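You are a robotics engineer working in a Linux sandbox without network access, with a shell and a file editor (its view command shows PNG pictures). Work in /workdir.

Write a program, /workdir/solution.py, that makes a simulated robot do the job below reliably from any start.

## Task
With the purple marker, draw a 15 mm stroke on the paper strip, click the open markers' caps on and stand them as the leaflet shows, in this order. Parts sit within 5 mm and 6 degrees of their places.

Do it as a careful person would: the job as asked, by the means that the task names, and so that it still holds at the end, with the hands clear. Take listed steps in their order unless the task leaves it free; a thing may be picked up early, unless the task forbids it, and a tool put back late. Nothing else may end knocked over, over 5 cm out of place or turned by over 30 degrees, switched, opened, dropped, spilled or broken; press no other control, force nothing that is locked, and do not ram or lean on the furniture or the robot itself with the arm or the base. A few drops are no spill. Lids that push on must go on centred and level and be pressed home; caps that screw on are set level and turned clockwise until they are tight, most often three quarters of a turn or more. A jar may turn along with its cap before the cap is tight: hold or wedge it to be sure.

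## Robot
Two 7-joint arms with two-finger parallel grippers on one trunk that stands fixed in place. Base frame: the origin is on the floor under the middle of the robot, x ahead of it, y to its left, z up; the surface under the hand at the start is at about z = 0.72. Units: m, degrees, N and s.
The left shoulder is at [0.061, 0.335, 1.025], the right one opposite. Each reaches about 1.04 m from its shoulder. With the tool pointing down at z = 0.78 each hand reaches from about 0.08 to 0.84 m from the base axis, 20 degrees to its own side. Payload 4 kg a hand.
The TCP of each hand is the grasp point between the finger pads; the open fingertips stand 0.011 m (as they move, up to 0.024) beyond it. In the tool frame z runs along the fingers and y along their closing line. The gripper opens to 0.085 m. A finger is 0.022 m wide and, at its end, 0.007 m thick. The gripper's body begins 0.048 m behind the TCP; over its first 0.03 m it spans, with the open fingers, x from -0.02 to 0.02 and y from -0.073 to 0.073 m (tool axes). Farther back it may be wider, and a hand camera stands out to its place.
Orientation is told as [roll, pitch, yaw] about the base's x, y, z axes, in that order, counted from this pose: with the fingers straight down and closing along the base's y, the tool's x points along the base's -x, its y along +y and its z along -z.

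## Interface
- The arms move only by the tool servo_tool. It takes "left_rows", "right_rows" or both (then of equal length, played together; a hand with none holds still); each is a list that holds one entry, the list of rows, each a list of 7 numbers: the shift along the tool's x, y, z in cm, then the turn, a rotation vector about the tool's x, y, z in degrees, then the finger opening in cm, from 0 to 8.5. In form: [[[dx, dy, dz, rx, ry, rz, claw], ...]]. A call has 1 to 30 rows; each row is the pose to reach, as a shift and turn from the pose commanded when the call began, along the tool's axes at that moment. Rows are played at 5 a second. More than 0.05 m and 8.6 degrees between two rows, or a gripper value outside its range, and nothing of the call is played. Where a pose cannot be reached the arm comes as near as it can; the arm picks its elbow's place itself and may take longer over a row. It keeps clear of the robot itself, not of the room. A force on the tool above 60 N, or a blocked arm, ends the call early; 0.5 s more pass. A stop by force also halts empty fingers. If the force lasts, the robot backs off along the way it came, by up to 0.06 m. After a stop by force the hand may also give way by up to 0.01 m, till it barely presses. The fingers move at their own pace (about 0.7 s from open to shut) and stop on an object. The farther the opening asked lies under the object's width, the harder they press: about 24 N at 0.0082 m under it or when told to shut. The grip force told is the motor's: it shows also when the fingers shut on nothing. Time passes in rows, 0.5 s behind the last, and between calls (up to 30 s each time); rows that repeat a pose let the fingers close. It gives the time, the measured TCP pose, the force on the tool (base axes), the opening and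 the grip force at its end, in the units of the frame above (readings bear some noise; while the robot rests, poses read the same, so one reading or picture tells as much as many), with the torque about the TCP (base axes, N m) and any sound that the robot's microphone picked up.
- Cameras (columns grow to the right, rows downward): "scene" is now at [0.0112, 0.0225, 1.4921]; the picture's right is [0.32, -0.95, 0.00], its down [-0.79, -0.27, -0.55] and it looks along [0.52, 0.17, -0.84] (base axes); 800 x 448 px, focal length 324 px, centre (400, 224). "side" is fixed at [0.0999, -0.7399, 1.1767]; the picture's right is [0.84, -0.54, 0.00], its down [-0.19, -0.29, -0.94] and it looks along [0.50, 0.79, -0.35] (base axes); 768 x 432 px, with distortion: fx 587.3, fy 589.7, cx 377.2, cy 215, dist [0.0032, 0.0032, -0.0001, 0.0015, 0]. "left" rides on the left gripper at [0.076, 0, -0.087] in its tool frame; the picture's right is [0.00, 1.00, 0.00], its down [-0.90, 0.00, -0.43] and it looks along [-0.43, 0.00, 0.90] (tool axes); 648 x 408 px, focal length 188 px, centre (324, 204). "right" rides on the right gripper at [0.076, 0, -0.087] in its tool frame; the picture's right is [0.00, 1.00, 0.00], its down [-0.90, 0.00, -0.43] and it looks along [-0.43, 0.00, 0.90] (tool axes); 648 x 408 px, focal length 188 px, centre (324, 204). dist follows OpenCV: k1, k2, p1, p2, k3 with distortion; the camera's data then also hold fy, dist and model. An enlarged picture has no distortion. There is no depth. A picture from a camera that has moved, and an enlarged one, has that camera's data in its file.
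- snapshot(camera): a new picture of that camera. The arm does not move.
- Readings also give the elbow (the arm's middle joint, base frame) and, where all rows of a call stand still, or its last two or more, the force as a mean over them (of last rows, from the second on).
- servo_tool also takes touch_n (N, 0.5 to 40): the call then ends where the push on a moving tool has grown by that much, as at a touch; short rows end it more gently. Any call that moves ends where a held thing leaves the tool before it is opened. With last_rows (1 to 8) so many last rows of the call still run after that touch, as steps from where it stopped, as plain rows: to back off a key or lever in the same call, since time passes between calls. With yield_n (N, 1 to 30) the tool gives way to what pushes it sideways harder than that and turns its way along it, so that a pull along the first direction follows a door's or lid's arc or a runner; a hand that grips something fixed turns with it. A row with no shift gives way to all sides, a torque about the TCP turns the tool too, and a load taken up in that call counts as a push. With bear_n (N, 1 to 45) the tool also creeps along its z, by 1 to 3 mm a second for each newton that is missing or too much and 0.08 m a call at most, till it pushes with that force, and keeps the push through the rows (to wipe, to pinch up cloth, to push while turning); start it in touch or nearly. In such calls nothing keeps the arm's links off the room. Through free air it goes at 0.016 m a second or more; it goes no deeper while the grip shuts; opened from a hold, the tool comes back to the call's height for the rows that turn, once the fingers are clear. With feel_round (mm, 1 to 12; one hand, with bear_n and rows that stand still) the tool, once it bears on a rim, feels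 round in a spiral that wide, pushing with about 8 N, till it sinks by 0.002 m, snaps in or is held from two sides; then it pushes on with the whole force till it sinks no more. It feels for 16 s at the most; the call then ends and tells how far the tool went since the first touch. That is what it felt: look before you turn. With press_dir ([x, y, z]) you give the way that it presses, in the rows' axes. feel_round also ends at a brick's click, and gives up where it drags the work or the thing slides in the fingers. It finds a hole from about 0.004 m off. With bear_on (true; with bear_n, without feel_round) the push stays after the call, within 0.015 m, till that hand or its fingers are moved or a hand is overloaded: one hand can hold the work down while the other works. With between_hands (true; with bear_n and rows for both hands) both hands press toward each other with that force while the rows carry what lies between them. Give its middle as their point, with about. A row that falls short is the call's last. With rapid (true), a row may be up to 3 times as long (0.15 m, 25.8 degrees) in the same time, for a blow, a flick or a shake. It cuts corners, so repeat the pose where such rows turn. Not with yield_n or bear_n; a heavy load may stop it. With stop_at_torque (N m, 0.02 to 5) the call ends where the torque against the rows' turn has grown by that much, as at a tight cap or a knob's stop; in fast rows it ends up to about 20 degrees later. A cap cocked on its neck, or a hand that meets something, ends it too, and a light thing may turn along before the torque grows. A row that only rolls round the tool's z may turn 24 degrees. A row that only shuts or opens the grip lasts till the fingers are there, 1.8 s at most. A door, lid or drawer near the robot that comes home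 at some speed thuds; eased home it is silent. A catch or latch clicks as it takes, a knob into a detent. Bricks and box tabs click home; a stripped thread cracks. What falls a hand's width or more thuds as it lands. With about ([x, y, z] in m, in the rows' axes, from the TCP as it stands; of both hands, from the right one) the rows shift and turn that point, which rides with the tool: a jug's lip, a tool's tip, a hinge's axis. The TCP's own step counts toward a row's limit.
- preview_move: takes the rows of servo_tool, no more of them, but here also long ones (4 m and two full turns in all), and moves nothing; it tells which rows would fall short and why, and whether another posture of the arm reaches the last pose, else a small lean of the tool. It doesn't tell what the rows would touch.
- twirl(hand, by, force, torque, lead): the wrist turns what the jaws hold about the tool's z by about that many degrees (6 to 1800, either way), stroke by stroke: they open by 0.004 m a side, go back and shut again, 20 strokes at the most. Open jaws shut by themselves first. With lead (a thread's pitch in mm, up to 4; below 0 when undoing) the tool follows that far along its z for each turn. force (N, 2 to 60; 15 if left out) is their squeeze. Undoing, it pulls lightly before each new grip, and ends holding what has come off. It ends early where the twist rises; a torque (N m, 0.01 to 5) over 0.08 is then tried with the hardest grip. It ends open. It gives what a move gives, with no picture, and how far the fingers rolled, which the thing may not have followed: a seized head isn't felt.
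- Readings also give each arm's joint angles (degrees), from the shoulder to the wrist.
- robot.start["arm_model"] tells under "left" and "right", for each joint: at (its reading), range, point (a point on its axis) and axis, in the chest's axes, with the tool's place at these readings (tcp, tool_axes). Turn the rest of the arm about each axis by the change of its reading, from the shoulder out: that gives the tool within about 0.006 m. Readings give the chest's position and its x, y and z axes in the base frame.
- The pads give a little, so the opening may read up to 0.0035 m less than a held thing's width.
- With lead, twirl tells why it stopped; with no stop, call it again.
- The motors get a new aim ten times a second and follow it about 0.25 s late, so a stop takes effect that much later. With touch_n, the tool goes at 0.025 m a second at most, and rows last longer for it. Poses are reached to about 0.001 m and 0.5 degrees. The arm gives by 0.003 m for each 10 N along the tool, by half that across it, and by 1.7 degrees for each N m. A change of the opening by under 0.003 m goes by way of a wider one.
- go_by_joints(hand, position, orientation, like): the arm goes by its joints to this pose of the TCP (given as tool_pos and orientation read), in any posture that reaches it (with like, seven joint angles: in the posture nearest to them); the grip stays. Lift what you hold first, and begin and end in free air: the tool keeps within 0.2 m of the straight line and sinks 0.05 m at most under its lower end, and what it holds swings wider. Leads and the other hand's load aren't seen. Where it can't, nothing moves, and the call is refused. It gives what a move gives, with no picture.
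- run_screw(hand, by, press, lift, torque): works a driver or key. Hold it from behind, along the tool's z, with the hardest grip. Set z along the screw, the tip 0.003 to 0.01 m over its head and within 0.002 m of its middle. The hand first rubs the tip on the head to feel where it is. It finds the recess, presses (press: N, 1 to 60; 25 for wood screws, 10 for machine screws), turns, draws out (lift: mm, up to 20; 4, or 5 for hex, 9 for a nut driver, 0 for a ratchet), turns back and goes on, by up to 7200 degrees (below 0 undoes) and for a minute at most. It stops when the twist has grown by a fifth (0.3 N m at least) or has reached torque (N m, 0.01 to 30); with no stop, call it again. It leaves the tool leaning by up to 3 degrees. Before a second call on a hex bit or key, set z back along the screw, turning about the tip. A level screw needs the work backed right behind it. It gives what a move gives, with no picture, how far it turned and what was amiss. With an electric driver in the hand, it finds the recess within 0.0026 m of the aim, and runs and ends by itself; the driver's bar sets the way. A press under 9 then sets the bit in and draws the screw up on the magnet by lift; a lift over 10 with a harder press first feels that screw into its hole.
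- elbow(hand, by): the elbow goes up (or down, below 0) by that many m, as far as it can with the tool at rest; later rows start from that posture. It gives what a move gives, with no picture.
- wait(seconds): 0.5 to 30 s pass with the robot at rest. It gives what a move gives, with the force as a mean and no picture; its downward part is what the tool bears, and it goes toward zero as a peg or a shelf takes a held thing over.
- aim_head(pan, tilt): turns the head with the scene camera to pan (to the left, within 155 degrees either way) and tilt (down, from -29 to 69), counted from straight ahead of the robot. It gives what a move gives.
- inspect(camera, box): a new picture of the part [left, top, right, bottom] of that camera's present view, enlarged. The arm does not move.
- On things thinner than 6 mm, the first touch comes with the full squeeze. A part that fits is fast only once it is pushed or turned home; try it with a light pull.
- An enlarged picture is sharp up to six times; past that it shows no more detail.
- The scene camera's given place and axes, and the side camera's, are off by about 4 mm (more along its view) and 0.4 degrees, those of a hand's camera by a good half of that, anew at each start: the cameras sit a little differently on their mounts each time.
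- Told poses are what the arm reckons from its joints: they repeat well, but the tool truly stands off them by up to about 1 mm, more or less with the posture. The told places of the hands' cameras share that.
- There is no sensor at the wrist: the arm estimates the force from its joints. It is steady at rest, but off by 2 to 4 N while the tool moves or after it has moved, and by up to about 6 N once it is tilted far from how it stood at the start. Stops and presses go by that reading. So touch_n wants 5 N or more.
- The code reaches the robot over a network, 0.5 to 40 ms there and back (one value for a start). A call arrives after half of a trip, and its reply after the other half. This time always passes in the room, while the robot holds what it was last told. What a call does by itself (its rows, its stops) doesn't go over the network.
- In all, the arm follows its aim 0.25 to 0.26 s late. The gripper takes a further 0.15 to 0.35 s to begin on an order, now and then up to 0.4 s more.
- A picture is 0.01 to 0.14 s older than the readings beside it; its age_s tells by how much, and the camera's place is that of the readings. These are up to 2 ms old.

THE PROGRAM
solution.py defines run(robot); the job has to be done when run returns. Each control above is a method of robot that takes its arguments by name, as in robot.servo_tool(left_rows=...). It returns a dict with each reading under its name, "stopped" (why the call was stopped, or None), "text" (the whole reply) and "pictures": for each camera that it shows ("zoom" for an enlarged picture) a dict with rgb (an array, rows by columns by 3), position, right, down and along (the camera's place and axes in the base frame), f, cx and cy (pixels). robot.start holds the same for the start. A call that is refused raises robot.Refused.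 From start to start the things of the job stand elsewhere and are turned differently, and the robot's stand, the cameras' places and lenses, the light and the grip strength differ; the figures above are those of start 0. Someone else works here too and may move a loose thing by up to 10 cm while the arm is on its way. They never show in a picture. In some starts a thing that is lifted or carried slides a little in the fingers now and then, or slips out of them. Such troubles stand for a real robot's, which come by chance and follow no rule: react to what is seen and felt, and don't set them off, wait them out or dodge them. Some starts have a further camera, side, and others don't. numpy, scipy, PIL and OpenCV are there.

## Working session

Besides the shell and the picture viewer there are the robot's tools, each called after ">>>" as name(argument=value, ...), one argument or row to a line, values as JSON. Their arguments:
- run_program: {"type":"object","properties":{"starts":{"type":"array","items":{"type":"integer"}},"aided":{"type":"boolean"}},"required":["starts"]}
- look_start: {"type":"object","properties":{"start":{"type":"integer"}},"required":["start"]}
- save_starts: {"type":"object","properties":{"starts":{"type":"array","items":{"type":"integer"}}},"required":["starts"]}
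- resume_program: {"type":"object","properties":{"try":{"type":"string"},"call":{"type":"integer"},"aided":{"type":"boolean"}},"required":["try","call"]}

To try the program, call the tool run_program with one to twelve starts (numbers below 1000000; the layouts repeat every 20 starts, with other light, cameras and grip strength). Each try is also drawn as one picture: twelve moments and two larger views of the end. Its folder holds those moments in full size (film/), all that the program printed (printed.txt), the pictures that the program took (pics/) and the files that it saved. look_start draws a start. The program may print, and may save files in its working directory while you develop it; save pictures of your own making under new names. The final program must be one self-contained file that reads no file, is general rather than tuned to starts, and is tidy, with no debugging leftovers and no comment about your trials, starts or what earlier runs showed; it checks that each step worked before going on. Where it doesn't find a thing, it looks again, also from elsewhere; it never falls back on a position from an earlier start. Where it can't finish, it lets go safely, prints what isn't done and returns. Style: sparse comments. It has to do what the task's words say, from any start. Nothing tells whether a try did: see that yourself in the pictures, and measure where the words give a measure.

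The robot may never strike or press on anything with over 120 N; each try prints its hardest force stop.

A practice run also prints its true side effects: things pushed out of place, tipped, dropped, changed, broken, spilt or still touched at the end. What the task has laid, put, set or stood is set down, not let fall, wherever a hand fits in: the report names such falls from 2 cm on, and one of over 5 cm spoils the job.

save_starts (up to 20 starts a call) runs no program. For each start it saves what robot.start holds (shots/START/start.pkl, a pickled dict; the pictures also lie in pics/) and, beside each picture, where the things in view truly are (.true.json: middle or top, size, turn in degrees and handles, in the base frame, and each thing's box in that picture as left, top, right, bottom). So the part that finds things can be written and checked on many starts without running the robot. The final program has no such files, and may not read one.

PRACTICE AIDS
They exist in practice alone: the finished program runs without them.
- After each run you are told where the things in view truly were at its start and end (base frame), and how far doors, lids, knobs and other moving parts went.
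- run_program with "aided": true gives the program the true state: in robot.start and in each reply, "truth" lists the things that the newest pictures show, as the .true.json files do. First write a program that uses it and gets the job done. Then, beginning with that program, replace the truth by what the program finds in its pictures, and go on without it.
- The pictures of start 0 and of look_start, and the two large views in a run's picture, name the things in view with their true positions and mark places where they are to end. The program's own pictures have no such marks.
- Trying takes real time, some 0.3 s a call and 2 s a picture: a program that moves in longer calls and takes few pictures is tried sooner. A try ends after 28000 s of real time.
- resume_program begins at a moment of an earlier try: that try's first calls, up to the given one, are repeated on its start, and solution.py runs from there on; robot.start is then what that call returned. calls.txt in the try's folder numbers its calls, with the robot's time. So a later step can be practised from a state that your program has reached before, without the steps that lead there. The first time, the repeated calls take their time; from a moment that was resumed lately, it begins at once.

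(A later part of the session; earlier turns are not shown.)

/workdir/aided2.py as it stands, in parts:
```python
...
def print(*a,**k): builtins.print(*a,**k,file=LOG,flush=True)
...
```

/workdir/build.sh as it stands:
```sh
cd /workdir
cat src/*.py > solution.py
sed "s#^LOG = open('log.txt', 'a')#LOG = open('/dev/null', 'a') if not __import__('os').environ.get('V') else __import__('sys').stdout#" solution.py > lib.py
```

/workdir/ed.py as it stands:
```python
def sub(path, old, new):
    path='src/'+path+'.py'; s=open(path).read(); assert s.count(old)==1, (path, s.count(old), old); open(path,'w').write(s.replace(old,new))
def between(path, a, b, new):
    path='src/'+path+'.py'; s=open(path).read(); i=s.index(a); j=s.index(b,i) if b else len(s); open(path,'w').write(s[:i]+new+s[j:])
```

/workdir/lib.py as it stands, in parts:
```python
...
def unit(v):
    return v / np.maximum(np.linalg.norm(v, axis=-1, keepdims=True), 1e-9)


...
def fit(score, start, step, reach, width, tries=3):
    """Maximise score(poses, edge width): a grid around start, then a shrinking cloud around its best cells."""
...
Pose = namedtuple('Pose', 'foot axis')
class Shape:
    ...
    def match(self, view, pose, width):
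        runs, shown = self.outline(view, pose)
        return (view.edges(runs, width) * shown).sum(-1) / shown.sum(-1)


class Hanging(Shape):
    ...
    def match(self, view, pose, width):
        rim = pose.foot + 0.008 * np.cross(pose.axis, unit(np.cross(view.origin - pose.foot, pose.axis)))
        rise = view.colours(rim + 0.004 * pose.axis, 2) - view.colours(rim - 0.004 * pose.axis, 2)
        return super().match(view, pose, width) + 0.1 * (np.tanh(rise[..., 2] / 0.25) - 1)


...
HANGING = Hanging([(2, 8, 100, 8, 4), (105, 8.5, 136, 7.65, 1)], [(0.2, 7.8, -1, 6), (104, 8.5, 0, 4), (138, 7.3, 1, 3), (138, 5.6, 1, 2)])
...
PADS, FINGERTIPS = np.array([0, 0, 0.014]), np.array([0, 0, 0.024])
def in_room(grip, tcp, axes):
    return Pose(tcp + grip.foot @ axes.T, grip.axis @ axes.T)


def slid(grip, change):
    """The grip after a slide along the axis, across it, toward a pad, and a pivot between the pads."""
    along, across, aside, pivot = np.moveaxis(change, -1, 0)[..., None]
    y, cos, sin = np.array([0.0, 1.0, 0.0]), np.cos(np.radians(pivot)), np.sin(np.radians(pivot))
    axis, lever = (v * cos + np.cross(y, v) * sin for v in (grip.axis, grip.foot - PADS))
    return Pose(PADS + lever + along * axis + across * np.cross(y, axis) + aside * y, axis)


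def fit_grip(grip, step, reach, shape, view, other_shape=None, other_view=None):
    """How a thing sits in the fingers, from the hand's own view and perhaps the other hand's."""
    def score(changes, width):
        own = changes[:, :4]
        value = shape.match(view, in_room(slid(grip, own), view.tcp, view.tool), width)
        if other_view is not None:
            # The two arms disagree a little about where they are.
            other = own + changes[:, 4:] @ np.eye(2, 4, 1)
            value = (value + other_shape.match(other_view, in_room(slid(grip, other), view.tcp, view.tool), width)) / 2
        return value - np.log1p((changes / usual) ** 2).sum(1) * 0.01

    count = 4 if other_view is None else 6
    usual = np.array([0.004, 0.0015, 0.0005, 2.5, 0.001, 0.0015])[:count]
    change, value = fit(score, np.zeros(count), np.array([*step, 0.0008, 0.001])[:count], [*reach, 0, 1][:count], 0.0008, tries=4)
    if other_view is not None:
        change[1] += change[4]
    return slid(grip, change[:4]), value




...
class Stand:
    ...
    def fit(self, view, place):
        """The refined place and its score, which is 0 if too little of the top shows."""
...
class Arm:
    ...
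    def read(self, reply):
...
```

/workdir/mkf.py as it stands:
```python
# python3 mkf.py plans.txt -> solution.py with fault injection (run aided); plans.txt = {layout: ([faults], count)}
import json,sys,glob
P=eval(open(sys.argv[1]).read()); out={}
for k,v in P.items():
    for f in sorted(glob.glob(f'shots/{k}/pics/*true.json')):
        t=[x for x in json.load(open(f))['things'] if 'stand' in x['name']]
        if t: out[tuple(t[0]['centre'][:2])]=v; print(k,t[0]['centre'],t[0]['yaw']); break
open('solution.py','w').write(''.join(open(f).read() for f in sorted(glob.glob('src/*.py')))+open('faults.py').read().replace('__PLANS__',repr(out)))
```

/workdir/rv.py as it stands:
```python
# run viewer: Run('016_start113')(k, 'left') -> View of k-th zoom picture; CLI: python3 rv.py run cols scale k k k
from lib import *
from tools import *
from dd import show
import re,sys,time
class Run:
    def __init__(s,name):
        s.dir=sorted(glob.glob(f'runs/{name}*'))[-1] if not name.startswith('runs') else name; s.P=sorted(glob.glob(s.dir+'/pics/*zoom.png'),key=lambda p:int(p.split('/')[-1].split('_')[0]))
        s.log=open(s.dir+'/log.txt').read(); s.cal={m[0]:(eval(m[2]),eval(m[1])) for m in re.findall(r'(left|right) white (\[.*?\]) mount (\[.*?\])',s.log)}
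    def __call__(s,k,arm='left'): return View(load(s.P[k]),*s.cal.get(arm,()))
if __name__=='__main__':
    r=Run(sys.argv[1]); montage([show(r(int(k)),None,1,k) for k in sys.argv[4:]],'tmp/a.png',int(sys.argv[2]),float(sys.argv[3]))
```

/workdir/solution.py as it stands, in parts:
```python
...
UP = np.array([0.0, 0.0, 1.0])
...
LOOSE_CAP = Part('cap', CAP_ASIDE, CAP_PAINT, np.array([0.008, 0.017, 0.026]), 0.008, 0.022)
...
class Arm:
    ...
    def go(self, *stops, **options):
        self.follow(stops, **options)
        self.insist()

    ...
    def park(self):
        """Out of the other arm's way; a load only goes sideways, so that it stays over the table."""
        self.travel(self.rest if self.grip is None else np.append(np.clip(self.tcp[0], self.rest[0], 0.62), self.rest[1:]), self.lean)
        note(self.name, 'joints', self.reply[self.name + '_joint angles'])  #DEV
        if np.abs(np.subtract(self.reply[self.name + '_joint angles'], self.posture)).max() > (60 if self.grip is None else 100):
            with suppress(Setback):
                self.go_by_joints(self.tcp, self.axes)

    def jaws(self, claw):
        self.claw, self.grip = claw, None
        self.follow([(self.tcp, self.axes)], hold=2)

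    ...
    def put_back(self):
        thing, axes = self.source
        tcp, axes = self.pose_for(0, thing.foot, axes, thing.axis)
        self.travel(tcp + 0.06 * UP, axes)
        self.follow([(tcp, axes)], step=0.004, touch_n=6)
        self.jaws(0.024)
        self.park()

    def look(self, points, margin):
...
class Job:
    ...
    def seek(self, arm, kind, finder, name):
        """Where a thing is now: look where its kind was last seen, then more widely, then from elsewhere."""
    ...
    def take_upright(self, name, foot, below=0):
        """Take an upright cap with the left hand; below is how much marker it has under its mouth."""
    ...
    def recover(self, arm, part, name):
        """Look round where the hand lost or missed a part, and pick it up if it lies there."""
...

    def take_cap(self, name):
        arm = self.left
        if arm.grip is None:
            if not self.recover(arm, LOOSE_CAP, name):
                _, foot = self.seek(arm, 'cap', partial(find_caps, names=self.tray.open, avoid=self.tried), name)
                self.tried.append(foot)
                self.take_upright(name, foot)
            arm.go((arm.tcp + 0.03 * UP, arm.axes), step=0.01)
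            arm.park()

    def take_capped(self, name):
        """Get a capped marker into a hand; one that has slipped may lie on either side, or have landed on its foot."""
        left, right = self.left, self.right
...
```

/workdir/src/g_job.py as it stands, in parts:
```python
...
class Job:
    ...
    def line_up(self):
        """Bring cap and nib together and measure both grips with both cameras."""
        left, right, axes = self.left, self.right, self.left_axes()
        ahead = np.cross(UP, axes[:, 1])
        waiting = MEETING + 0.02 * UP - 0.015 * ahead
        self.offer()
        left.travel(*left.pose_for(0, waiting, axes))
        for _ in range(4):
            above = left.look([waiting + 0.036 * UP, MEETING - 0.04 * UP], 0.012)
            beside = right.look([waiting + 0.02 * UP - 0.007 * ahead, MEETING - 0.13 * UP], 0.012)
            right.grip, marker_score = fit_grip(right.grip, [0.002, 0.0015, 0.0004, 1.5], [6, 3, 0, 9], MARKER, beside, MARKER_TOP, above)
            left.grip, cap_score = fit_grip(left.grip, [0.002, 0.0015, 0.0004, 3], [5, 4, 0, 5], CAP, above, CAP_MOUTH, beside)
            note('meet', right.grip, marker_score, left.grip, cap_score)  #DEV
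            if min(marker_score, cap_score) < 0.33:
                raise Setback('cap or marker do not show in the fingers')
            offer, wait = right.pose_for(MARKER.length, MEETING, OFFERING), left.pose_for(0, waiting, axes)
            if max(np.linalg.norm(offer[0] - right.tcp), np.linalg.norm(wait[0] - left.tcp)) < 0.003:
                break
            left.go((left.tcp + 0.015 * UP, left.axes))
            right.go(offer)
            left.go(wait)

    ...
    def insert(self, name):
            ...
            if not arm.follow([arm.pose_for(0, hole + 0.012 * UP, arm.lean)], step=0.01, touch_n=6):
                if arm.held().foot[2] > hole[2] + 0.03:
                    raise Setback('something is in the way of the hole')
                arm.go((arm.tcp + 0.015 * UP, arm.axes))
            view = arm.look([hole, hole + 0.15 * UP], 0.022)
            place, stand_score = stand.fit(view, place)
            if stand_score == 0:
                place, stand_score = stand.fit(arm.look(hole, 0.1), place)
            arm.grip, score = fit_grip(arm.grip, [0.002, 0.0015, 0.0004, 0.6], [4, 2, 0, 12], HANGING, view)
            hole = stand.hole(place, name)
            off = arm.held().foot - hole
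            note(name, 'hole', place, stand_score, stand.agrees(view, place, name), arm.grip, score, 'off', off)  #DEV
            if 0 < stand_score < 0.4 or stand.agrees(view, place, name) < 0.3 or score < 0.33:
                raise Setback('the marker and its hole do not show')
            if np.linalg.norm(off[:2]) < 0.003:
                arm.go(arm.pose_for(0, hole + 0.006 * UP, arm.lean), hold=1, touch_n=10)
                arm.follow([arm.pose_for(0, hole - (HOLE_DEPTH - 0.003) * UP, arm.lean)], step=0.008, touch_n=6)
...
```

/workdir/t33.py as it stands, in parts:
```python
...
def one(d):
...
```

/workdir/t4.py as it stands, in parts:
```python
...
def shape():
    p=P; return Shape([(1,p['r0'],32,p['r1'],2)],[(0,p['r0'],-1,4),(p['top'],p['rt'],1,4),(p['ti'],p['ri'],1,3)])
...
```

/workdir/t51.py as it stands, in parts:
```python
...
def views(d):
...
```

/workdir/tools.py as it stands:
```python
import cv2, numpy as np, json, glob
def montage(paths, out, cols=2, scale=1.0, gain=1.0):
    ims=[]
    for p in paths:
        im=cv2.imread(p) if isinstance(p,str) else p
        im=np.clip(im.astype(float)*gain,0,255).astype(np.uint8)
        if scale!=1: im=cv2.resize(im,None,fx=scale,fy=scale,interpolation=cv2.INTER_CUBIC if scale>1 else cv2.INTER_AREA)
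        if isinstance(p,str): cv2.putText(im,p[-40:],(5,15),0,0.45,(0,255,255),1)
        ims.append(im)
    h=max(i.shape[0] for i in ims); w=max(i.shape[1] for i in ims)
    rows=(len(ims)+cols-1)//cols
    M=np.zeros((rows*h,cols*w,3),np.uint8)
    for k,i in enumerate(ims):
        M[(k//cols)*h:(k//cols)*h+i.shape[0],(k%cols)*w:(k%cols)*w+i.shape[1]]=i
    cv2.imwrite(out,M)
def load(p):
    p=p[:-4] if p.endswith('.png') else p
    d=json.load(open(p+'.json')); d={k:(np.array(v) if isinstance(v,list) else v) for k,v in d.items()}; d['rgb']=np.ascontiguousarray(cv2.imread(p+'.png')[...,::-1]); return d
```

```bash
cd /workdir && cp -r src keep/src_030 && python3 - <<'E'
from ed import *
between('c_shapes', "def slid(", None, '''def slid(grip, change):
    """The grip after a slide along the axis, across it and toward a pad, a pivot between the pads and a lean toward one."""
    along, across, aside, pivot, lean = np.moveaxis(change, -1, 0)[..., None]
    y, cos, sin = np.array([0.0, 1.0, 0.0]), np.cos(np.radians(pivot)), np.sin(np.radians(pivot))
    axis, lever = (v * cos + np.cross(y, v) * sin for v in (grip.axis, grip.foot - PADS))
    aside = aside + np.radians(lean) * ((grip.foot - PADS) @ grip.axis)
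    return Pose(PADS + lever + along * axis + across * np.cross(y, axis) + aside * y, unit(axis + np.radians(lean) * y))


def fit_grip(grip, turns, reach, shape, view, other_shape=None, other_view=None):
    """How a thing sits in the fingers, from the hand's own view and perhaps the other hand's; turns are the steps of pivot and lean."""
    def score(changes, width):
        own = changes[:, :5]
        value = shape.match(view, in_room(slid(grip, own), view.tcp, view.tool), width)
        if other_view is not None:
            # The two arms disagree a little about where they are.
            other = own + changes[:, 5:] @ np.eye(2, 5, 1)
            value = (value + other_shape.match(other_view, in_room(slid(grip, other), view.tcp, view.tool), width)) / 2
        return value - np.log1p((changes / usual) ** 2).sum(1) * 0.01

    count = 5 if other_view is None else 7
    usual = np.array([0.004, 0.0015, 0.0005, 2.5, 0.7, 0.001, 0.0015])[:count]
    step = np.array([0.002, 0.0015, 0.0004, *turns, 0.0008, 0.001])[:count]
    change, value = fit(score, np.zeros(count), step, [*reach, 0, 1][:count], 0.0008, tries=4)
    if other_view is not None:
        change[1] += change[5]
    return slid(grip, change[:5]), value
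''')
s=open('src/g_job.py').read()
s=s.replace("[0.002, 0.0015, 0.0004, 1.5], [6, 3, 0, 9]","(1.5, 0), [6, 3, 0, 9, 0]").replace("[0.002, 0.0015, 0.0004, 3], [5, 4, 0, 5]","(3, 0), [5, 4, 0, 5, 0]").replace("[0.002, 0.0015, 0.0004, 0.6], [4, 2, 0, 12]","(0.6, 0.5), [4, 2, 0, 12, 2]")
open('src/g_job.py','w').write(s)
E
sh build.sh; cat > t52.py <<'E'
from t51 import *
import time
def world(v,g): return in_room(g,v.tcp,v.tool).foot
def job3(d):
    out=[]; rng=np.random.default_rng(1)
    for name,k,v,res,pl,g in views(d):
        R=[]; t=time.time()
        for j in range(4):
            g0=G0 if j==0 else slid(G0,rng.uniform(-1,1,5)*[0.006,0.002,0,5,0])
            g1,s1=fit_grip(g0,(0.6,0.5),[4,2,0,12,2],HANGING,v)
            g2,s2=fit_grip(g1,(0.6,0.5),[2,1,0,1,1],HANGING,v)
            R.append((world(v,g1),world(v,g2),s1,s2))
        ref=np.median([r[1] for r in R],0)
        out.append((d[-3:],name,k,res,'old',np.round((world(v,g)-ref)*1000,1),'1st',[np.round([np.linalg.norm((r[0]-ref)[:2])*1000,(r[0]-ref)[2]*1000],1).tolist() for r in R],'2nd',[np.round([np.linalg.norm((r[1]-ref)[:2])*1000,(r[1]-ref)[2]*1000],1).tolist() for r in R],round(R[0][2],2),round(R[0][3],2)))
    return out
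if __name__=='__main__':
    for o in Pool(2).map(job3,['runs/030_start407','runs/029_start321','runs/029_start322','runs/029_start327','runs/029_start329']):
        for x in o: print(*x)
E
time python3 t52.py
```

```text
407 purple 38 0.0355 old [-0.4 -0.4 -3.1] 1st [[0.0, -0.2], [0.0, -0.2], [0.0, -0.3], [0.0, -0.0]] 2nd [[0.0, 0.0], [0.0, -0.0], [0.0, -0.0], [0.0, 0.0]] 0.64 0.65
407 yellow 46 -0.001779 old [-1.5 -2.3  0.7] 1st [[0.1, -0.4], [0.1, -0.0], [0.2, 2.2], [0.0, 0.1]] 2nd [[0.0, 0.0], [0.0, -0.0], [0.3, 2.1], [0.0, -0.2]] 0.59 0.61
407 yellow 48 -0.0004603 old [-1.5 -2.3  1.4] 1st [[0.0, 0.1], [0.1, 0.7], [0.5, 5.0], [0.0, -0.1]] 2nd [[0.0, -0.1], [0.0, 0.1], [0.5, 4.8], [0.0, -0.1]] 0.58 0.6
407 yellow 50 0.0007218 old [-1.8 -2.1 -3.2] 1st [[0.1, -0.3], [0.1, -0.4], [0.1, -0.3], [0.1, -0.7]] 2nd [[0.0, -0.0], [0.0, 0.1], [0.0, -0.1], [0.0, 0.0]] 0.6 0.61
407 yellow 51 0.0002792 old [-1.7 -2.1 -3.4] 1st [[0.0, -0.1], [0.1, 0.2], [0.2, -2.2], [0.0, -0.2]] 2nd [[0.0, 0.0], [0.0, 0.1], [0.2, -2.1], [0.0, -0.0]] 0.58 0.6
407 yellow 53 0.0003424 old [-1.6 -1.8 -2.5] 1st [[0.2, 0.2], [0.3, -1.8], [0.2, 1.9], [0.3, -1.8]] 2nd [[0.1, 0.3], [0.0, -0.4], [0.2, 2.0], [0.0, -0.3]] 0.6 0.62
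407 yellow 55 0.0009108 old [-1.5 -1.5 -4.7] 1st [[0.0, -0.2], [0.0, 0.0], [0.0, -0.1], [0.0, -0.1]] 2nd [[0.0, 0.0], [0.0, -0.0], [0.0, -0.0], [0.0, 0.0]] 0.6 0.62
407 yellow 58 - old [-0.9 -1.2 -2.6] 1st [[0.2, 1.3], [0.2, -2.4], [0.2, 1.5], [0.2, -2.6]] 2nd [[0.2, 1.6], [0.2, -1.6], [0.2, 1.6], [0.2, -1.8]] 0.59 0.6
407 yellow 60 0.0355 old [-0.6 -0.5 -3.1] 1st [[0.1, -0.3], [0.1, -0.3], [0.1, -0.2], [0.1, -0.3]] 2nd [[0.1, -0.2], [0.0, 0.0], [0.0, 0.1], [0.0, -0.0]] 0.61 0.62
321 purple 86 0.0355 old [-0.5 -0.4 -0.5] 1st [[0.0, 0.0], [0.0, -0.2], [0.0, -0.3], [0.0, 0.2]] 2nd [[0.0, 0.0], [0.0, -0.0], [0.0, -0.1], [0.0, 0.1]] 0.6 0.61
321 yellow 95 0.0355 old [-0.7 -0.8 -0.7] 1st [[0.0, -0.1], [0.0, 0.1], [0.0, 0.2], [0.0, 0.1]] 2nd [[0.0, -0.0], [0.0, 0.0], [0.0, 0.0], [0.0, -0.0]] 0.6 0.61
321 orange 104 0.0355 old [-0.2 -0.4  1.6] 1st [[0.0, 0.1], [0.0, 0.1], [0.0, 0.4], [0.0, 0.0]] 2nd [[0.0, 0.0], [0.0, -0.0], [0.0, 0.1], [0.0, -0.0]] 0.63 0.63
321 pink 113 0.0355 old [-0.3 -0.6 -0.8] 1st [[0.0, -0.1], [0.1, -0.1], [0.0, -0.0], [0.0, -0.7]] 2nd [[0.0, -0.0], [0.0, 0.0], [0.0, 0.0], [0.0, -0.1]] 0.58 0.59
321 lime 122 0.0355 old [-0.6 -0.3 -4.3] 1st [[0.0, -0.1], [0.0, -0.0], [0.0, -0.1], [0.0, -0.1]] 2nd [[0.0, 0.0], [0.0, -0.0], [0.0, -0.0], [0.0, 0.0]] 0.63 0.64
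321 teal 131 0.0355 old [-0.2 -0.6  0.6] 1st [[0.0, -0.0], [0.0, -0.3], [0.0, 0.4], [0.1, -1.4]] 2nd [[0.0, 0.0], [0.0, -0.0], [0.0, 0.1], [0.0, -0.3]] 0.63 0.64
321 brown 140 0.0355 old [-0.5 -0.6 -1.3] 1st [[0.1, -0.3], [0.0, 0.2], [0.0, -0.2], [0.1, -0.2]] 2nd [[0.0, 0.1], [0.1, -0.1], [0.1, -0.7], [0.0, 0.1]] 0.62 0.63
321 grey 150 0.0355 old [-0.7 -0.7 -1.8] 1st [[0.0, -0.1], [0.0, -0.2], [0.0, 0.0], [0.1, -0.1]] 2nd [[0.0, 0.0], [0.0, -0.0], [0.0, 0.0], [0.0, -0.0]] 0.6 0.61
322 purple 89 0.0355 old [-0.1 -0.5  0.6] 1st [[0.0, 0.2], [0.0, -0.0], [0.0, -0.1], [0.1, 0.2]] 2nd [[0.0, 0.0], [0.0, 0.0], [0.0, -0.1], [0.0, -0.0]] 0.63 0.64
322 yellow 98 0.0355 old [-0.  -0.4 -0. ] 1st [[0.0, -0.1], [0.0, 0.1], [0.0, 0.2], [0.0, 0.2]] 2nd [[0.0, -0.0], [0.0, -0.0], [0.0, 0.0], [0.0, 0.1]] 0.6 0.6
322 orange 107 0.0355 old [ 0.1  0.5 -0.6] 1st [[0.1, -0.3], [0.0, 0.0], [0.0, 0.3], [0.0, -0.1]] 2nd [[0.0, -0.0], [0.0, -0.0], [0.0, 0.1], [0.0, 0.0]] 0.63 0.63
322 pink 116 0.0355 old [-0.  -0.  -0.2] 1st [[0.0, 0.0], [0.0, -0.2], [0.0, 0.1], [0.1, 0.7]] 2nd [[0.0, -0.0], [0.0, 0.0], [0.0, -0.0], [0.1, 0.9]] 0.56 0.57
322 lime 125 0.0355 old [0.1 0.  0.7] 1st [[0.1, 0.5], [0.1, -0.7], [0.0, 0.1], [0.1, -0.6]] 2nd [[0.1, 0.6], [0.1, -0.6], [0.1, 0.6], [0.1, -0.7]] 0.61 0.61
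322 teal 134 0.0355 old [0.  0.4 0.1] 1st [[0.1, 0.3], [0.0, -0.7], [0.0, 0.6], [0.1, -0.7]] 2nd [[0.1, 0.6], [0.0, -0.4], [0.0, 0.4], [0.0, -0.5]] 0.62 0.62
322 brown 143 0.0355 old [-0.4 -0.5 -1.7] 1st [[0.1, -0.6], [0.1, 0.3], [0.0, 0.0], [0.0, 0.0]] 2nd [[0.1, -0.5], [0.0, 0.1], [0.1, 0.0], [0.0, -0.0]] 0.6 0.61
322 grey 153 0.0355 old [-0.4 -0.5 -1.5] 1st [[0.0, -0.1], [0.0, -0.6], [0.0, 0.1], [0.1, -1.9]] 2nd [[0.0, 0.0], [0.0, -0.0], [0.0, 0.1], [0.1, -0.5]] 0.56 0.57
327 purple 98 0.0355 old [-0.  -0.2 -0.1] 1st [[0.0, 0.1], [0.0, -0.1], [0.0, -0.2], [0.0, 0.1]] 2nd [[0.0, 0.1], [0.0, -0.0], [0.0, -0.0], [0.0, 0.0]] 0.64 0.64
327 yellow 108 0.0355 old [-0.1 -0.3 -0.4] 1st [[0.0, -0.1], [0.0, 0.0], [0.1, 0.3], [0.0, 0.1]] 2nd [[0.0, -0.1], [0.0, -0.0], [0.0, 0.0], [0.0, 0.0]] 0.6 0.61
327 orange 117 - old [-0.3 -1.7  0.5] 1st [[0.0, -0.3], [0.0, 0.6], [0.2, 3.2], [0.0, -0.1]] 2nd [[0.0, -0.4], [0.0, -0.1], [0.2, 3.0], [0.0, 0.1]] 0.54 0.55
327 orange 119 0.0355 old [-0.4 -1.7  3.2] 1st [[0.0, 0.0], [0.1, 1.0], [0.4, 3.1], [0.0, -0.4]] 2nd [[0.0, -0.1], [0.0, 0.0], [0.4, 3.2], [0.0, -0.0]] 0.59 0.6
327 pink 128 0.0355 old [-0.1 -0.1 -0.5] 1st [[0.0, -0.1], [0.0, -0.2], [0.0, -0.1], [0.0, -0.2]] 2nd [[0.0, -0.0], [0.0, -0.0], [0.0, 0.0], [0.0, 0.0]] 0.59 0.59
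327 lime 137 0.0355 old [-0.1 -0.3  1.8] 1st [[0.1, 0.1], [0.0, -0.2], [0.0, 0.3], [0.0, -0.2]] 2nd [[0.0, 0.1], [0.0, -0.1], [0.0, 0.1], [0.0, -0.1]] 0.61 0.62
327 teal 146 -0.002575 old [-0.7 -1.7  0.5] 1st [[0.0, 0.1], [0.0, 0.3], [0.0, 0.3], [0.0, 0.3]] 2nd [[0.0, -0.0], [0.0, 0.0], [0.0, 0.0], [0.0, -0.0]] 0.6 0.61
327 teal 149 0.0355 old [-0.  -0.3  3.1] 1st [[0.0, 0.1], [0.0, -0.1], [0.0, -0.0], [0.0, -0.1]] 2nd [[0.0, -0.0], [0.0, 0.0], [0.0, 0.0], [0.0, -0.0]] 0.6 0.61
327 brown 158 - old [ 1.6 -1.9 -2. ] 1st [[0.0, -0.0], [0.0, -0.0], [0.1, 0.4], [0.0, -0.4]] 2nd [[0.0, -0.0], [0.0, 0.0], [0.1, 0.5], [0.0, -0.0]] 0.59 0.59
327 brown 160 0.0355 old [-0.6 -0.2 -3.3] 1st [[0.0, -0.0], [0.0, 0.1], [0.0, -0.3], [0.0, 0.1]] 2nd [[0.0, 0.0], [0.0, -0.0], [0.0, -0.0], [0.0, 0.0]] 0.62 0.63
327 grey 170 0.0355 old [-0.6 -0.8 -2.2] 1st [[0.0, -1.0], [0.0, 0.1], [0.0, 0.1], [0.3, -3.3]] 2nd [[0.0, -0.0], [0.0, 0.0], [0.0, 0.1], [0.3, -3.1]] 0.53 0.54
329 purple 86 0.0355 old [0.  0.  0.1] 1st [[0.0, -0.0], [0.0, -0.2], [0.0, -0.2], [0.0, -0.1]] 2nd [[0.0, 0.0], [0.0, -0.0], [0.0, -0.0], [0.0, 0.0]] 0.64 0.64
329 yellow 95 0.0355 old [-0.1 -0.5 -1.4] 1st [[0.0, -0.0], [0.0, 0.2], [0.1, 0.3], [0.0, 0.2]] 2nd [[0.0, 0.0], [0.0, 0.0], [0.0, -0.0], [0.0, -0.1]] 0.62 0.63
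329 orange 104 0.0355 old [-0.9 -1.9 -0. ] 1st [[0.0, -0.1], [0.1, 0.4], [0.1, 3.1], [0.0, 0.0]] 2nd [[0.0, -0.0], [0.0, 0.0], [0.0, 1.9], [0.0, -0.0]] 0.64 0.65
329 pink 113 0.000429 old [-1.  -1.7 -5.1] 1st [[0.1, -1.2], [0.0, -0.0], [0.1, -0.5], [0.1, -1.3]] 2nd [[0.0, -0.1], [0.0, 0.2], [0.0, 0.1], [0.0, -0.3]] 0.6 0.64
329 pink 115 0.0355 old [-0.9 -1.3 -4. ] 1st [[0.1, -1.7], [0.1, 1.2], [0.2, -2.2], [0.1, -1.7]] 2nd [[0.0, -0.0], [0.0, 0.8], [0.1, 0.0], [0.0, -0.0]] 0.61 0.63
329 lime 124 0.0355 old [-0.1 -0.3 -1.6] 1st [[0.1, -0.0], [0.1, -0.3], [0.1, 0.3], [0.1, -0.3]] 2nd [[0.0, -0.0], [0.0, 0.0], [0.0, 0.1], [0.0, -0.0]] 0.63 0.63
329 teal 133 0.0355 old [-0.1 -0.3 -0.9] 1st [[0.0, -0.1], [0.1, 2.2], [0.1, 0.3], [0.0, 0.1]] 2nd [[0.0, 0.1], [0.1, 1.7], [0.0, -0.1], [0.0, -0.2]] 0.64 0.64
329 brown 142 0.0355 old [ 0.2  0.7 -1.3] 1st [[0.0, -0.2], [0.0, -0.3], [0.0, -0.1], [0.0, -0.2]] 2nd [[0.0, 0.0], [0.0, -0.0], [0.0, 0.0], [0.0, -0.0]] 0.65 0.66
329 grey 152 0.0355 old [-1.1 -1.6 -4. ] 1st [[0.0, -0.2], [0.0, -0.1], [0.0, -0.0], [0.0, -0.2]] 2nd [[0.0, 0.1], [0.0, 0.3], [0.0, -0.1], [0.1, -0.1]] 0.61 0.64
real	0m59.297s
user	1m38.629s
sys	0m1.864s
```

```bash
cd /workdir && python3 - <<'E'
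from ed import *
between('g_job', "    def take_cap(self, name):", "            arm.go((arm.tcp + 0.03 * UP, arm.axes), step=0.01)\n            arm.park()", '''    def take_cap(self, name):
        """Even a lost cap is sought upright first, as it may have slipped back onto its peg."""
        arm, lost = self.left, self.left.lost_at is not None
        if arm.grip is None:
            try:
                _, foot = self.seek(arm, 'cap', partial(find_caps, names=self.tray.open, avoid=self.tried), name)
                self.tried.append(foot)
                self.take_upright(name, foot)
            except Setback:
                if not (lost and self.recover(arm, LOOSE_CAP, name)):
                    raise
''')
sub('f_arm', "        self.jaws(0.024)\n        self.park()", "        self.jaws(0.024)\n        self.lost_at = tcp\n        self.park()")
E
cat > p1.txt <<'E'
{2: ([('slip','left','takeL',1,0.03),('slip','left','takeL',3,0.08)],2),
 7: ([('slip','left','takeL',1,0.05),('dump','left','takeL',3,0.1,[0.5,0.3,0.775,-70,-60])],2),
 13: ([('slip','left','takeL',1,0.15),('slip','left','takeL',3,0.02)],2),
 16: ([('slip','left','takeL',2,0.045),('slip','left','withdrawR',1,0.3)],2)}
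E
python3 mkf.py p1.txt; python3 -c "import ast;ast.parse(open('solution.py').read())"
```

```text
2 [0.615, 0.212, 0.743] 173.0
7 [0.629, 0.192, 0.745] -174.0
13 [0.596, 0.085, 0.743] -24.0
16 [0.492, 0.143, 0.743] 36.0
```

>>> run_program(
  starts=[402,407,413,416],
  aided=true,
)

```text
start 402: the program ran to its end; ended at 404 s after 237 calls; force stops 0; side effects: none; picture: runs/031_start402/film.png
truly, at the start (base frame, m): purple marker middle [0.528, -0.128, 0.738], turned -94.0 degrees; paper strip middle [0.676, 0.077, 0.724], its own corners [[0.53, 0.13, 0.722], [0.526, 0.036, 0.735], [0.822, 0.029, 0.746], [0.826, 0.119, 0.72]], 100% lying open; bamboo stand middle [0.615, 0.212, 0.743], turned 173.0 degrees; yellow marker middle [0.522, -0.221, 0.738], turned -94.0 degrees; orange marker middle [0.532, -0.066, 0.738], turned -94.0 degrees; pink marker middle [0.518, -0.283, 0.738], turned -94.0 degrees; lime marker middle [0.524, -0.19, 0.738], turned -94.0 degrees; teal marker middle [0.53, -0.097, 0.738], turned -94.0 degrees; brown marker middle [0.52, -0.25, 0.738], turned -94.0 degrees; grey marker middle [0.526, -0.159, 0.738], turned -94.0 degrees; yellow marker cap middle [0.562, 0.414, 0.745], turned -94.0 degrees; orange marker cap middle [0.603, 0.369, 0.745], turned -94.0 degrees; pink marker cap middle [0.568, 0.498, 0.745], turned -94.0 degrees; purple marker cap middle [0.609, 0.453, 0.745], turned -94.0 degrees; lime marker cap middle [0.56, 0.372, 0.745], turned -94.0 degrees; teal marker cap middle [0.612, 0.495, 0.745], turned -94.0 degrees
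truly, at the end (base frame, m): purple marker middle [0.549, 0.191, 0.794], turned 27.0 degrees; paper strip middle [0.676, 0.077, 0.724], its own corners [[0.53, 0.13, 0.722], [0.526, 0.036, 0.735], [0.822, 0.029, 0.746], [0.826, 0.119, 0.72]], 100% lying open; bamboo stand middle [0.615, 0.212, 0.743], turned 173.0 degrees; yellow marker middle [0.674, 0.176, 0.794], turned 30.0 degrees; orange marker middle [0.532, -0.067, 0.738], turned -94.0 degrees; pink marker middle [0.518, -0.284, 0.738], turned -94.0 degrees; lime marker middle [0.524, -0.189, 0.738], turned -94.0 degrees; teal marker middle [0.53, -0.097, 0.738], turned -94.0 degrees; brown marker middle [0.52, -0.253, 0.738], turned -94.0 degrees; grey marker middle [0.526, -0.159, 0.738], turned -94.0 degrees; yellow marker cap middle [0.674, 0.176, 0.85], turned -97.0 degrees; orange marker cap middle [0.603, 0.369, 0.745], turned -94.0 degrees; pink marker cap middle [0.568, 0.498, 0.745], turned -94.0 degrees; purple marker cap middle [0.549, 0.191, 0.849], turned -104.0 degrees; lime marker cap middle [0.56, 0.372, 0.745], turned -94.0 degrees; teal marker cap middle [0.612, 0.495, 0.745], turned -94.0 degrees
the left hand lost its load; looking again
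the left hand lost its load; looking again
['purple', 'yellow'] ['orange', 'pink', 'lime', 'teal', 'brown', 'grey']

start 407: the program ran to its end; ended at 489 s after 271 calls; force stops 0; side effects: none; picture: runs/031_start407/film.png
truly, at the start (base frame, m): purple marker middle [0.572, -0.124, 0.738], turned -86.0 degrees; paper strip middle [0.675, 0.023, 0.724], its own corners [[0.526, 0.069, 0.72], [0.527, -0.024, 0.738], [0.824, -0.022, 0.733], [0.823, 0.073, 0.72]], 100% lying open; bamboo stand middle [0.629, 0.192, 0.745], turned -174.0 degrees; yellow marker middle [0.578, -0.217, 0.738], turned -86.0 degrees; orange marker middle [0.568, -0.062, 0.738], turned -86.0 degrees; pink marker middle [0.582, -0.279, 0.738], turned -86.0 degrees; lime marker middle [0.576, -0.186, 0.738], turned -86.0 degrees; teal marker middle [0.57, -0.093, 0.738], turned -86.0 degrees; brown marker middle [0.58, -0.246, 0.738], turned -86.0 degrees; grey marker middle [0.574, -0.155, 0.738], turned -86.0 degrees; yellow marker cap middle [0.537, 0.418, 0.745], turned -86.0 degrees; orange marker cap middle [0.583, 0.379, 0.745], turned -86.0 degrees; pink marker cap middle [0.532, 0.502, 0.745], turned -86.0 degrees; purple marker cap middle [0.578, 0.463, 0.745], turned -86.0 degrees; lime marker cap middle [0.539, 0.376, 0.745], turned -86.0 degrees; teal marker cap middle [0.576, 0.505, 0.745], turned -86.0 degrees
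truly, at the end (base frame, m): purple marker middle [0.568, 0.156, 0.794], turned 30.0 degrees; paper strip middle [0.675, 0.023, 0.724], its own corners [[0.526, 0.069, 0.72], [0.527, -0.024, 0.738], [0.824, -0.022, 0.733], [0.823, 0.073, 0.72]], 100% lying open; bamboo stand middle [0.629, 0.192, 0.745], turned -174.0 degrees; yellow marker middle [0.694, 0.17, 0.797], turned 33.0 degrees; orange marker middle [0.568, -0.062, 0.738], turned -86.0 degrees; pink marker middle [0.582, -0.278, 0.738], turned -86.0 degrees; lime marker middle [0.576, -0.185, 0.738], turned -86.0 degrees; teal marker middle [0.57, -0.092, 0.738], turned -87.0 degrees; brown marker middle [0.58, -0.246, 0.738], turned -86.0 degrees; grey marker middle [0.574, -0.154, 0.738], turned -86.0 degrees; yellow marker cap middle [0.693, 0.17, 0.852], turned 55.0 degrees; orange marker cap middle [0.583, 0.379, 0.745], turned -86.0 degrees; pink marker cap middle [0.532, 0.502, 0.745], turned -86.0 degrees; purple marker cap middle [0.567, 0.156, 0.849], turned -81.0 degrees; lime marker cap middle [0.539, 0.376, 0.745], turned -86.0 degrees; teal marker cap middle [0.576, 0.505, 0.745], turned -86.0 degrees
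the left hand lost its load; looking again
the left hand lost its load; looking again
['purple', 'yellow'] ['orange', 'pink', 'lime', 'teal', 'brown', 'grey']

start 413: the program ran to its end; ended at 418 s after 245 calls; force stops 0; side effects: none; picture: runs/031_start413/film.png
truly, at the start (base frame, m): purple marker middle [0.598, -0.187, 0.738], turned -91.0 degrees; paper strip middle [0.725, -0.028, 0.724], its own corners [[0.576, 0.018, 0.722], [0.577, -0.076, 0.736], [0.874, -0.072, 0.733], [0.873, 0.023, 0.721]], 100% lying open; bamboo stand middle [0.596, 0.085, 0.743], turned -24.0 degrees; yellow marker middle [0.596, -0.28, 0.738], turned -91.0 degrees; orange marker middle [0.6, -0.125, 0.738], turned -91.0 degrees; pink marker middle [0.595, -0.342, 0.738], turned -91.0 degrees; lime marker middle [0.597, -0.249, 0.738], turned -91.0 degrees; teal marker middle [0.599, -0.156, 0.738], turned -91.0 degrees; brown marker middle [0.595, -0.309, 0.738], turned -91.0 degrees; grey marker middle [0.598, -0.218, 0.738], turned -91.0 degrees; yellow marker cap middle [0.609, 0.356, 0.745], turned -91.0 degrees; orange marker cap middle [0.652, 0.313, 0.745], turned -91.0 degrees; pink marker cap middle [0.611, 0.44, 0.745], turned -91.0 degrees; purple marker cap middle [0.654, 0.397, 0.745], turned -91.0 degrees; lime marker cap middle [0.608, 0.314, 0.745], turned -91.0 degrees; teal marker cap middle [0.655, 0.439, 0.745], turned -91.0 degrees
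truly, at the end (base frame, m): purple marker middle [0.665, 0.086, 0.794], turned 35.0 degrees; paper strip middle [0.725, -0.028, 0.724], its own corners [[0.576, 0.018, 0.722], [0.577, -0.076, 0.736], [0.874, -0.072, 0.733], [0.873, 0.023, 0.721]], 100% lying open; bamboo stand middle [0.596, 0.085, 0.743], turned -24.0 degrees; yellow marker middle [0.551, 0.137, 0.794], turned 30.0 degrees; orange marker middle [0.599, -0.122, 0.738], turned -91.0 degrees; pink marker middle [0.594, -0.341, 0.738], turned -91.0 degrees; lime marker middle [0.597, -0.246, 0.738], turned -91.0 degrees; teal marker middle [0.599, -0.153, 0.738], turned -91.0 degrees; brown marker middle [0.595, -0.309, 0.738], turned -91.0 degrees; grey marker middle [0.597, -0.215, 0.738], turned -91.0 degrees; yellow marker cap middle [0.551, 0.137, 0.849], turned -92.0 degrees; orange marker cap middle [0.652, 0.313, 0.745], turned -91.0 degrees; pink marker cap middle [0.611, 0.44, 0.745], turned -91.0 degrees; purple marker cap middle [0.665, 0.086, 0.849], turned 164.0 degrees; lime marker cap middle [0.608, 0.314, 0.745], turned -91.0 degrees; teal marker cap middle [0.655, 0.439, 0.745], turned -92.0 degrees
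the left hand lost its load; looking again
the left hand lost its load; looking again
['purple', 'yellow'] ['orange', 'pink', 'lime', 'teal', 'brown', 'grey']

start 416: the program ran to its end; ended at 2565 s after 1345 calls; force stops 0; side effects: set purple on the floor; set purple/cap on the floor; picture: runs/031_start416/film.png
truly, at the start (base frame, m): purple marker middle [0.529, -0.164, 0.738], turned -88.0 degrees; paper strip middle [0.625, 0.023, 0.724], its own corners [[0.476, 0.069, 0.72], [0.477, -0.024, 0.738], [0.774, -0.022, 0.733], [0.773, 0.073, 0.72]], 100% lying open; bamboo stand middle [0.492, 0.143, 0.743], turned 36.0 degrees; yellow marker middle [0.532, -0.257, 0.738], turned -88.0 degrees; orange marker middle [0.527, -0.102, 0.738], turned -88.0 degrees; pink marker middle [0.534, -0.319, 0.738], turned -88.0 degrees; lime marker middle [0.531, -0.226, 0.738], turned -88.0 degrees; teal marker middle [0.528, -0.133, 0.738], turned -88.0 degrees; brown marker middle [0.533, -0.286, 0.738], turned -88.0 degrees; grey marker middle [0.53, -0.195, 0.738], turned -88.0 degrees; yellow marker cap middle [0.509, 0.379, 0.745], turned -88.0 degrees; orange marker cap middle [0.554, 0.339, 0.745], turned -88.0 degrees; pink marker cap middle [0.506, 0.463, 0.745], turned -88.0 degrees; purple marker cap middle [0.552, 0.423, 0.745], turned -88.0 degrees; lime marker cap middle [0.51, 0.337, 0.745], turned -88.0 degrees; teal marker cap middle [0.55, 0.464, 0.745], turned -88.0 degrees
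truly, at the end (base frame, m): purple marker middle [0.037, 0.376, 0.008], turned -94.0 degrees; paper strip middle [0.625, 0.023, 0.724], its own corners [[0.476, 0.069, 0.72], [0.477, -0.024, 0.738], [0.774, -0.022, 0.733], [0.773, 0.073, 0.72]], 100% lying open; bamboo stand middle [0.492, 0.143, 0.743], turned 36.0 degrees; yellow marker middle [0.526, -0.259, 0.739], turned -93.0 degrees; orange marker middle [0.527, -0.104, 0.738], turned -88.0 degrees; pink marker middle [0.534, -0.321, 0.738], turned -88.0 degrees; lime marker middle [0.531, -0.226, 0.738], turned -88.0 degrees; teal marker middle [0.528, -0.134, 0.738], turned -88.0 degrees; brown marker middle [0.533, -0.29, 0.738], turned -88.0 degrees; grey marker middle [0.53, -0.197, 0.738], turned -88.0 degrees; yellow marker cap middle [0.581, -0.257, 0.736], turned -83.0 degrees; orange marker cap middle [0.554, 0.339, 0.745], turned -88.0 degrees; pink marker cap middle [0.506, 0.463, 0.745], turned -88.0 degrees; purple marker cap middle [0.092, 0.373, 0.009], turned 87.0 degrees; lime marker cap middle [0.51, 0.337, 0.745], turned -88.0 degrees; teal marker cap middle [0.55, 0.464, 0.745], turned -88.0 degrees
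the left hand lost its load; looking again
the left hand lost its load; looking again
the marker is not to be seen; looking again
the marker is not to be seen; looking again
the marker is not to be seen; looking again
the marker is not to be seen; looking again
the marker is not to be seen; looking again
the marker and its hole do not show; looking again
the marker and its hole do not show; looking again
the marker and its hole do not show; looking again
the marker and its hole do not show; looking again
the marker and its hole do not show; looking again
the marker and its hole do not show; looking again
the marker is not to be seen; looking again
the marker is not to be seen; looking again
the marker is not to be seen; looking again
the marker is not to be seen; looking again
the marker is not to be seen; looking again
the marker is not to be seen; looking again
the marker and its hole do not show; looking again
the marker and its hole do not show; looking again
the marker and its hole do not show; looking again
the marker and its hole do not show; looking again
the marker and its hole do not show; looking again
the marker and its hole do not show; looking again
[] ['orange', 'pink', 'lime', 'teal', 'brown', 'grey']
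```

```bash
cd /workdir; grep -v "joints\|^[0-9/p]*   " runs/031_start416/log.txt | cut -c1-250 | grep "hole\|depth\|SETBACK\|FAULT\|pass\| stand " | tail -50; for n in 402 407 413; do grep "hole\|depth" runs/031_start$n/log.txt | cut -c1-200; done
```

```text
581/p160 SETBACK ('yellow',) the marker and its hole do not show
594/p161 stand [490.9 144.9 765.   35.8] 0.6413 0.6409
597/p162 yellow hole [491.9 145.7 764.6  36.4] 0.5824 0.244 ([-44.8  -0.1 135.2] [ 0.343  0.002 -0.939]) 0.6139 off [-0.5 -0.2 12.6]
597/p162 SETBACK ('yellow',) the marker and its hole do not show
610/p163 stand [491.4 145.8 765.   35.8] 0.6492 0.649
613/p164 yellow hole [492.5 145.  765.7  35.4] 0.5906 0.2455 ([-44.9  -0.1 135.2] [ 0.344  0.001 -0.939]) 0.6087 off [ 0.9  0.3 12.5]
613/p164 SETBACK ('yellow',) the marker and its hole do not show
626/p165 stand [491.5 145.8 765.2  35.9] 0.6392 0.6636
629/p166 yellow hole [492.  145.  765.6  35.3] 0.6019 0.2543 ([-44.9  -0.2 135.2] [ 0.344  0.003 -0.939]) 0.6178 off [-1.7 -0.5 12.4]
629/p166 SETBACK ('yellow',) the marker and its hole do not show
642/p167 stand [491.4 145.1 765.4  35.9] 0.6504 0.6517
645/p168 yellow hole [492.3 145.  765.5  35.4] 0.5653 0.2528 ([-45.   -0.2 135.2] [ 0.344  0.002 -0.939]) 0.6172 off [-1.  -0.1 12.1]
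645/p168 SETBACK ('yellow',) the marker and its hole do not show
658/p169 stand [490.5 144.9 765.2  35.8] 0.6449 0.6705
661/p170 yellow hole [492.1 144.7 764.9  35.6] 0.5511 0.2435 ([-45.   -0.1 134.5] [ 0.347  0.001 -0.938]) 0.625 off [-1.8 -1.1 13.3]
661/p170 SETBACK ('yellow',) the marker and its hole do not show
725/p171 stand [491.6 145.5 764.9  35.9] 0.6404 0.6914
728/p172 stand [491.6 145.6 765.3  35.8] 0.6421 0.7127
779/p195 SETBACK ('purple',) the marker is not to be seen
793/p196 stand [490.6 145.  764.9  35.8] 0.6422 0.6854
848/p219 SETBACK ('purple',) the marker is not to be seen
862/p220 stand [490.4 145.3 765.   35.7] 0.6366 0.6727
915/p243 SETBACK ('purple',) the marker is not to be seen
929/p244 stand [491.  145.5 765.1  35.7] 0.6424 0.6698
981/p267 SETBACK ('purple',) the marker is not to be seen
995/p268 stand [490.9 144.9 765.3  35.6] 0.6414 0.6761
1046/p291 SETBACK ('purple',) the marker is not to be seen
1060/p292 stand [490.9 144.1 765.2  35.8] 0.6392 0.6995
1114/p315 SETBACK ('purple',) the marker is not to be seen
1178/p319 yellow before passing ([-58.   0.  15.] [ 1. -0. -0.])
1178/p319 yellow pass ([-58.9  -0.4  11.2] [0.997 0.    0.075]) 0.5735
1193/p321 stand [491.6 145.8 765.1  35.8] 0.6466 0.6872
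1196/p322 yellow hole [492.7 144.4 765.1  35. ] 0.5361 0.2214 ([-44.3  -1.8 134.3] [ 0.345  0.014 -0.939]) 0.5704 off [-0.2  2.9 12.2]
1196/p322 SETBACK ('yellow',) the marker and its hole do not show
1209/p323 stand [492.3 146.  765.2  35.8] 0.6426 0.6744
1212/p324 yellow hole [492.5 145.4 765.   35.9] 0.5729 0.2609 ([-44.5  -1.7 134.2] [ 0.347  0.015 -0.938]) 0.5993 off [ 0.8  2.1 13.2]
1212/p324 SETBACK ('yellow',) the marker and its hole do not show
1225/p325 stand [491.2 144.2 765.5  35.8] 0.6417 0.7107
1228/p326 yellow hole [492.  144.9 765.3  35.7] 0.5545 0.2393 ([-44.2  -2.  133.7] [ 0.347  0.017 -0.938]) 0.6292 off [-1.3 -1.2 12.5]
1228/p326 SETBACK ('yellow',) the marker and its hole do not show
1241/p327 stand [491.  143.5 765.3  35.8] 0.6369 0.6987
1244/p328 yellow hole [491.4 145.8 764.8  36.2] 0.5851 0.2265 ([-44.3  -1.8 133.7] [ 0.347  0.015 -0.938]) 0.622 off [-1.2 -1.8 12. ]
1244/p328 SETBACK ('yellow',) the marker and its hole do not show
1257/p329 stand [491.4 145.1 765.   35.8] 0.6487 0.6734
1260/p330 yellow hole [491.7 145.3 764.6  35.6] 0.5596 0.2264 ([-44.6  -1.6 133.9] [ 0.351  0.013 -0.936]) 0.608 off [-0.1 -1.4 11.8]
1260/p330 SETBACK ('yellow',) the marker and its hole do not show
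1273/p331 stand [490.1 145.1 764.9  35.8] 0.6406 0.6795
1276/p332 yellow hole [491.5 147.3 765.9  38.4] 0.5367 0.2328 ([-44.3  -1.2 133. ] [ 0.35   0.011 -0.937]) 0.6197 off [-2.  -1.7 12.9]
1276/p332 SETBACK ('yellow',) the marker and its hole do not show
1340/p333 stand [491.6 145.6 765.   35.8] 0.6395 0.6989
184/p34 purple hole [615.2 212.4 765.8 173.6] 0.6077 0.8973 ([-43.6  -0.7 135.3] [ 0.339  0.006 -0.941]) 0.5954 off [ 0.9  1.3 11. ]
186/p34 depth 0.0355 [0.6, -0.3, -0.8]
222/p42 yellow hole [614.9 212.  765.7 173.6] 0.5775 0.7849 ([-44.3  -0.6 133.4] [ 0.346  0.006 -0.938]) 0.5974 off [-1.3  1.  12. ]
224/p42 depth 0.0355 [0.4, 0.3, 0.4]
218/p49 purple hole [ 627.7  192.6  765.4 -173.4] 0.6196 0.869 ([-43.2  -0.3 134.1] [ 0.34   0.003 -0.94 ]) 0.6362 off [-0.4  1.3 13.3]
220/p49 depth 0.0355 [0.9, 0.2, 1.7]
256/p57 yellow hole [ 628.1  192.6  768.1 -173.7] 0.6322 0.8014 ([-44.1  -1.  135. ] [ 0.34   0.008 -0.941]) 0.5993 off [-1.4  1.9  9.7]
258/p57 depth 0.0355 [0.5, 2.1, 1.8]
192/p38 purple hole [597.1  84.5 765.8 -24.4] 0.6179 0.8562 ([-43.8  -1.3 134. ] [ 0.345  0.012 -0.939]) 0.6021 off [-1.1  2.2 11.8]
194/p38 depth 0.0355 [0.6, -0.2, -0.5]
230/p46 yellow hole [596.5  84.3 764.8 -23.8] 0.5699 0.8215 ([-43.2  -1.3 134.9] [ 0.335  0.012 -0.942]) 0.5863 off [ 1.9 -0.2 11.9]
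232/p46 depth 0.0355 [1.3, -0.7, 0.2]
```

```bash
cd /workdir && grep "white\|dots" runs/031_start416/log.txt | cut -c1-250; grep -h " hole \[" runs/029*/log.txt runs/028*/log.txt | sed 's/.*\] \([0-9.]*\) \([0-9.]*\) (\[.*/\2/' | sort -n | head -20 | tr '\n' ' '; echo; grep -h "^[0-9/p]* stand \[" runs/029*/log.txt runs/028*/log.txt | awk '{print $NF}' | sort -n | head -20 | tr '\n' ' '; python3 rv.py 031_start416 2 1 161 162 332 333
```

```text
006/p1 left white [0.9851851851851852, 1.00982800982801, 1.0048192771084337] mount [-0.0010499558401130243, -0.0003789190029415284, 0.0048715269238267635]
012/p3 right white [1.0194986072423398, 1.0125, 0.9677419354838709] mount [-0.0007921132047609442, -0.0005904085721771552, -0.001975762564772982]
017/p5 dots {'purple': 0, 'yellow': 3, 'orange': 2, 'pink': 1, 'lime': 7, 'teal': 6, 'brown': 5, 'grey': 4} [0.14, 0.3, 0.17, 0.1, 0.09, 0.33, 0.09, 0.06]
0.1719 0.1731 0.176 0.1768 0.1783 0.1786 0.1794 0.1794 0.1808 0.1812 0.1847 0.2009 0.4433 0.476 0.5 0.5 0.5 0.6107 0.6111 0.6188 
0.5813 0.5909 0.5947 0.6007 0.6047 0.6067 0.6205 0.6224 0.6226 0.6242 0.6243 0.6245 0.6255 0.6261 0.628 0.6323 0.6348 0.6349 0.6375 0.6376 
```

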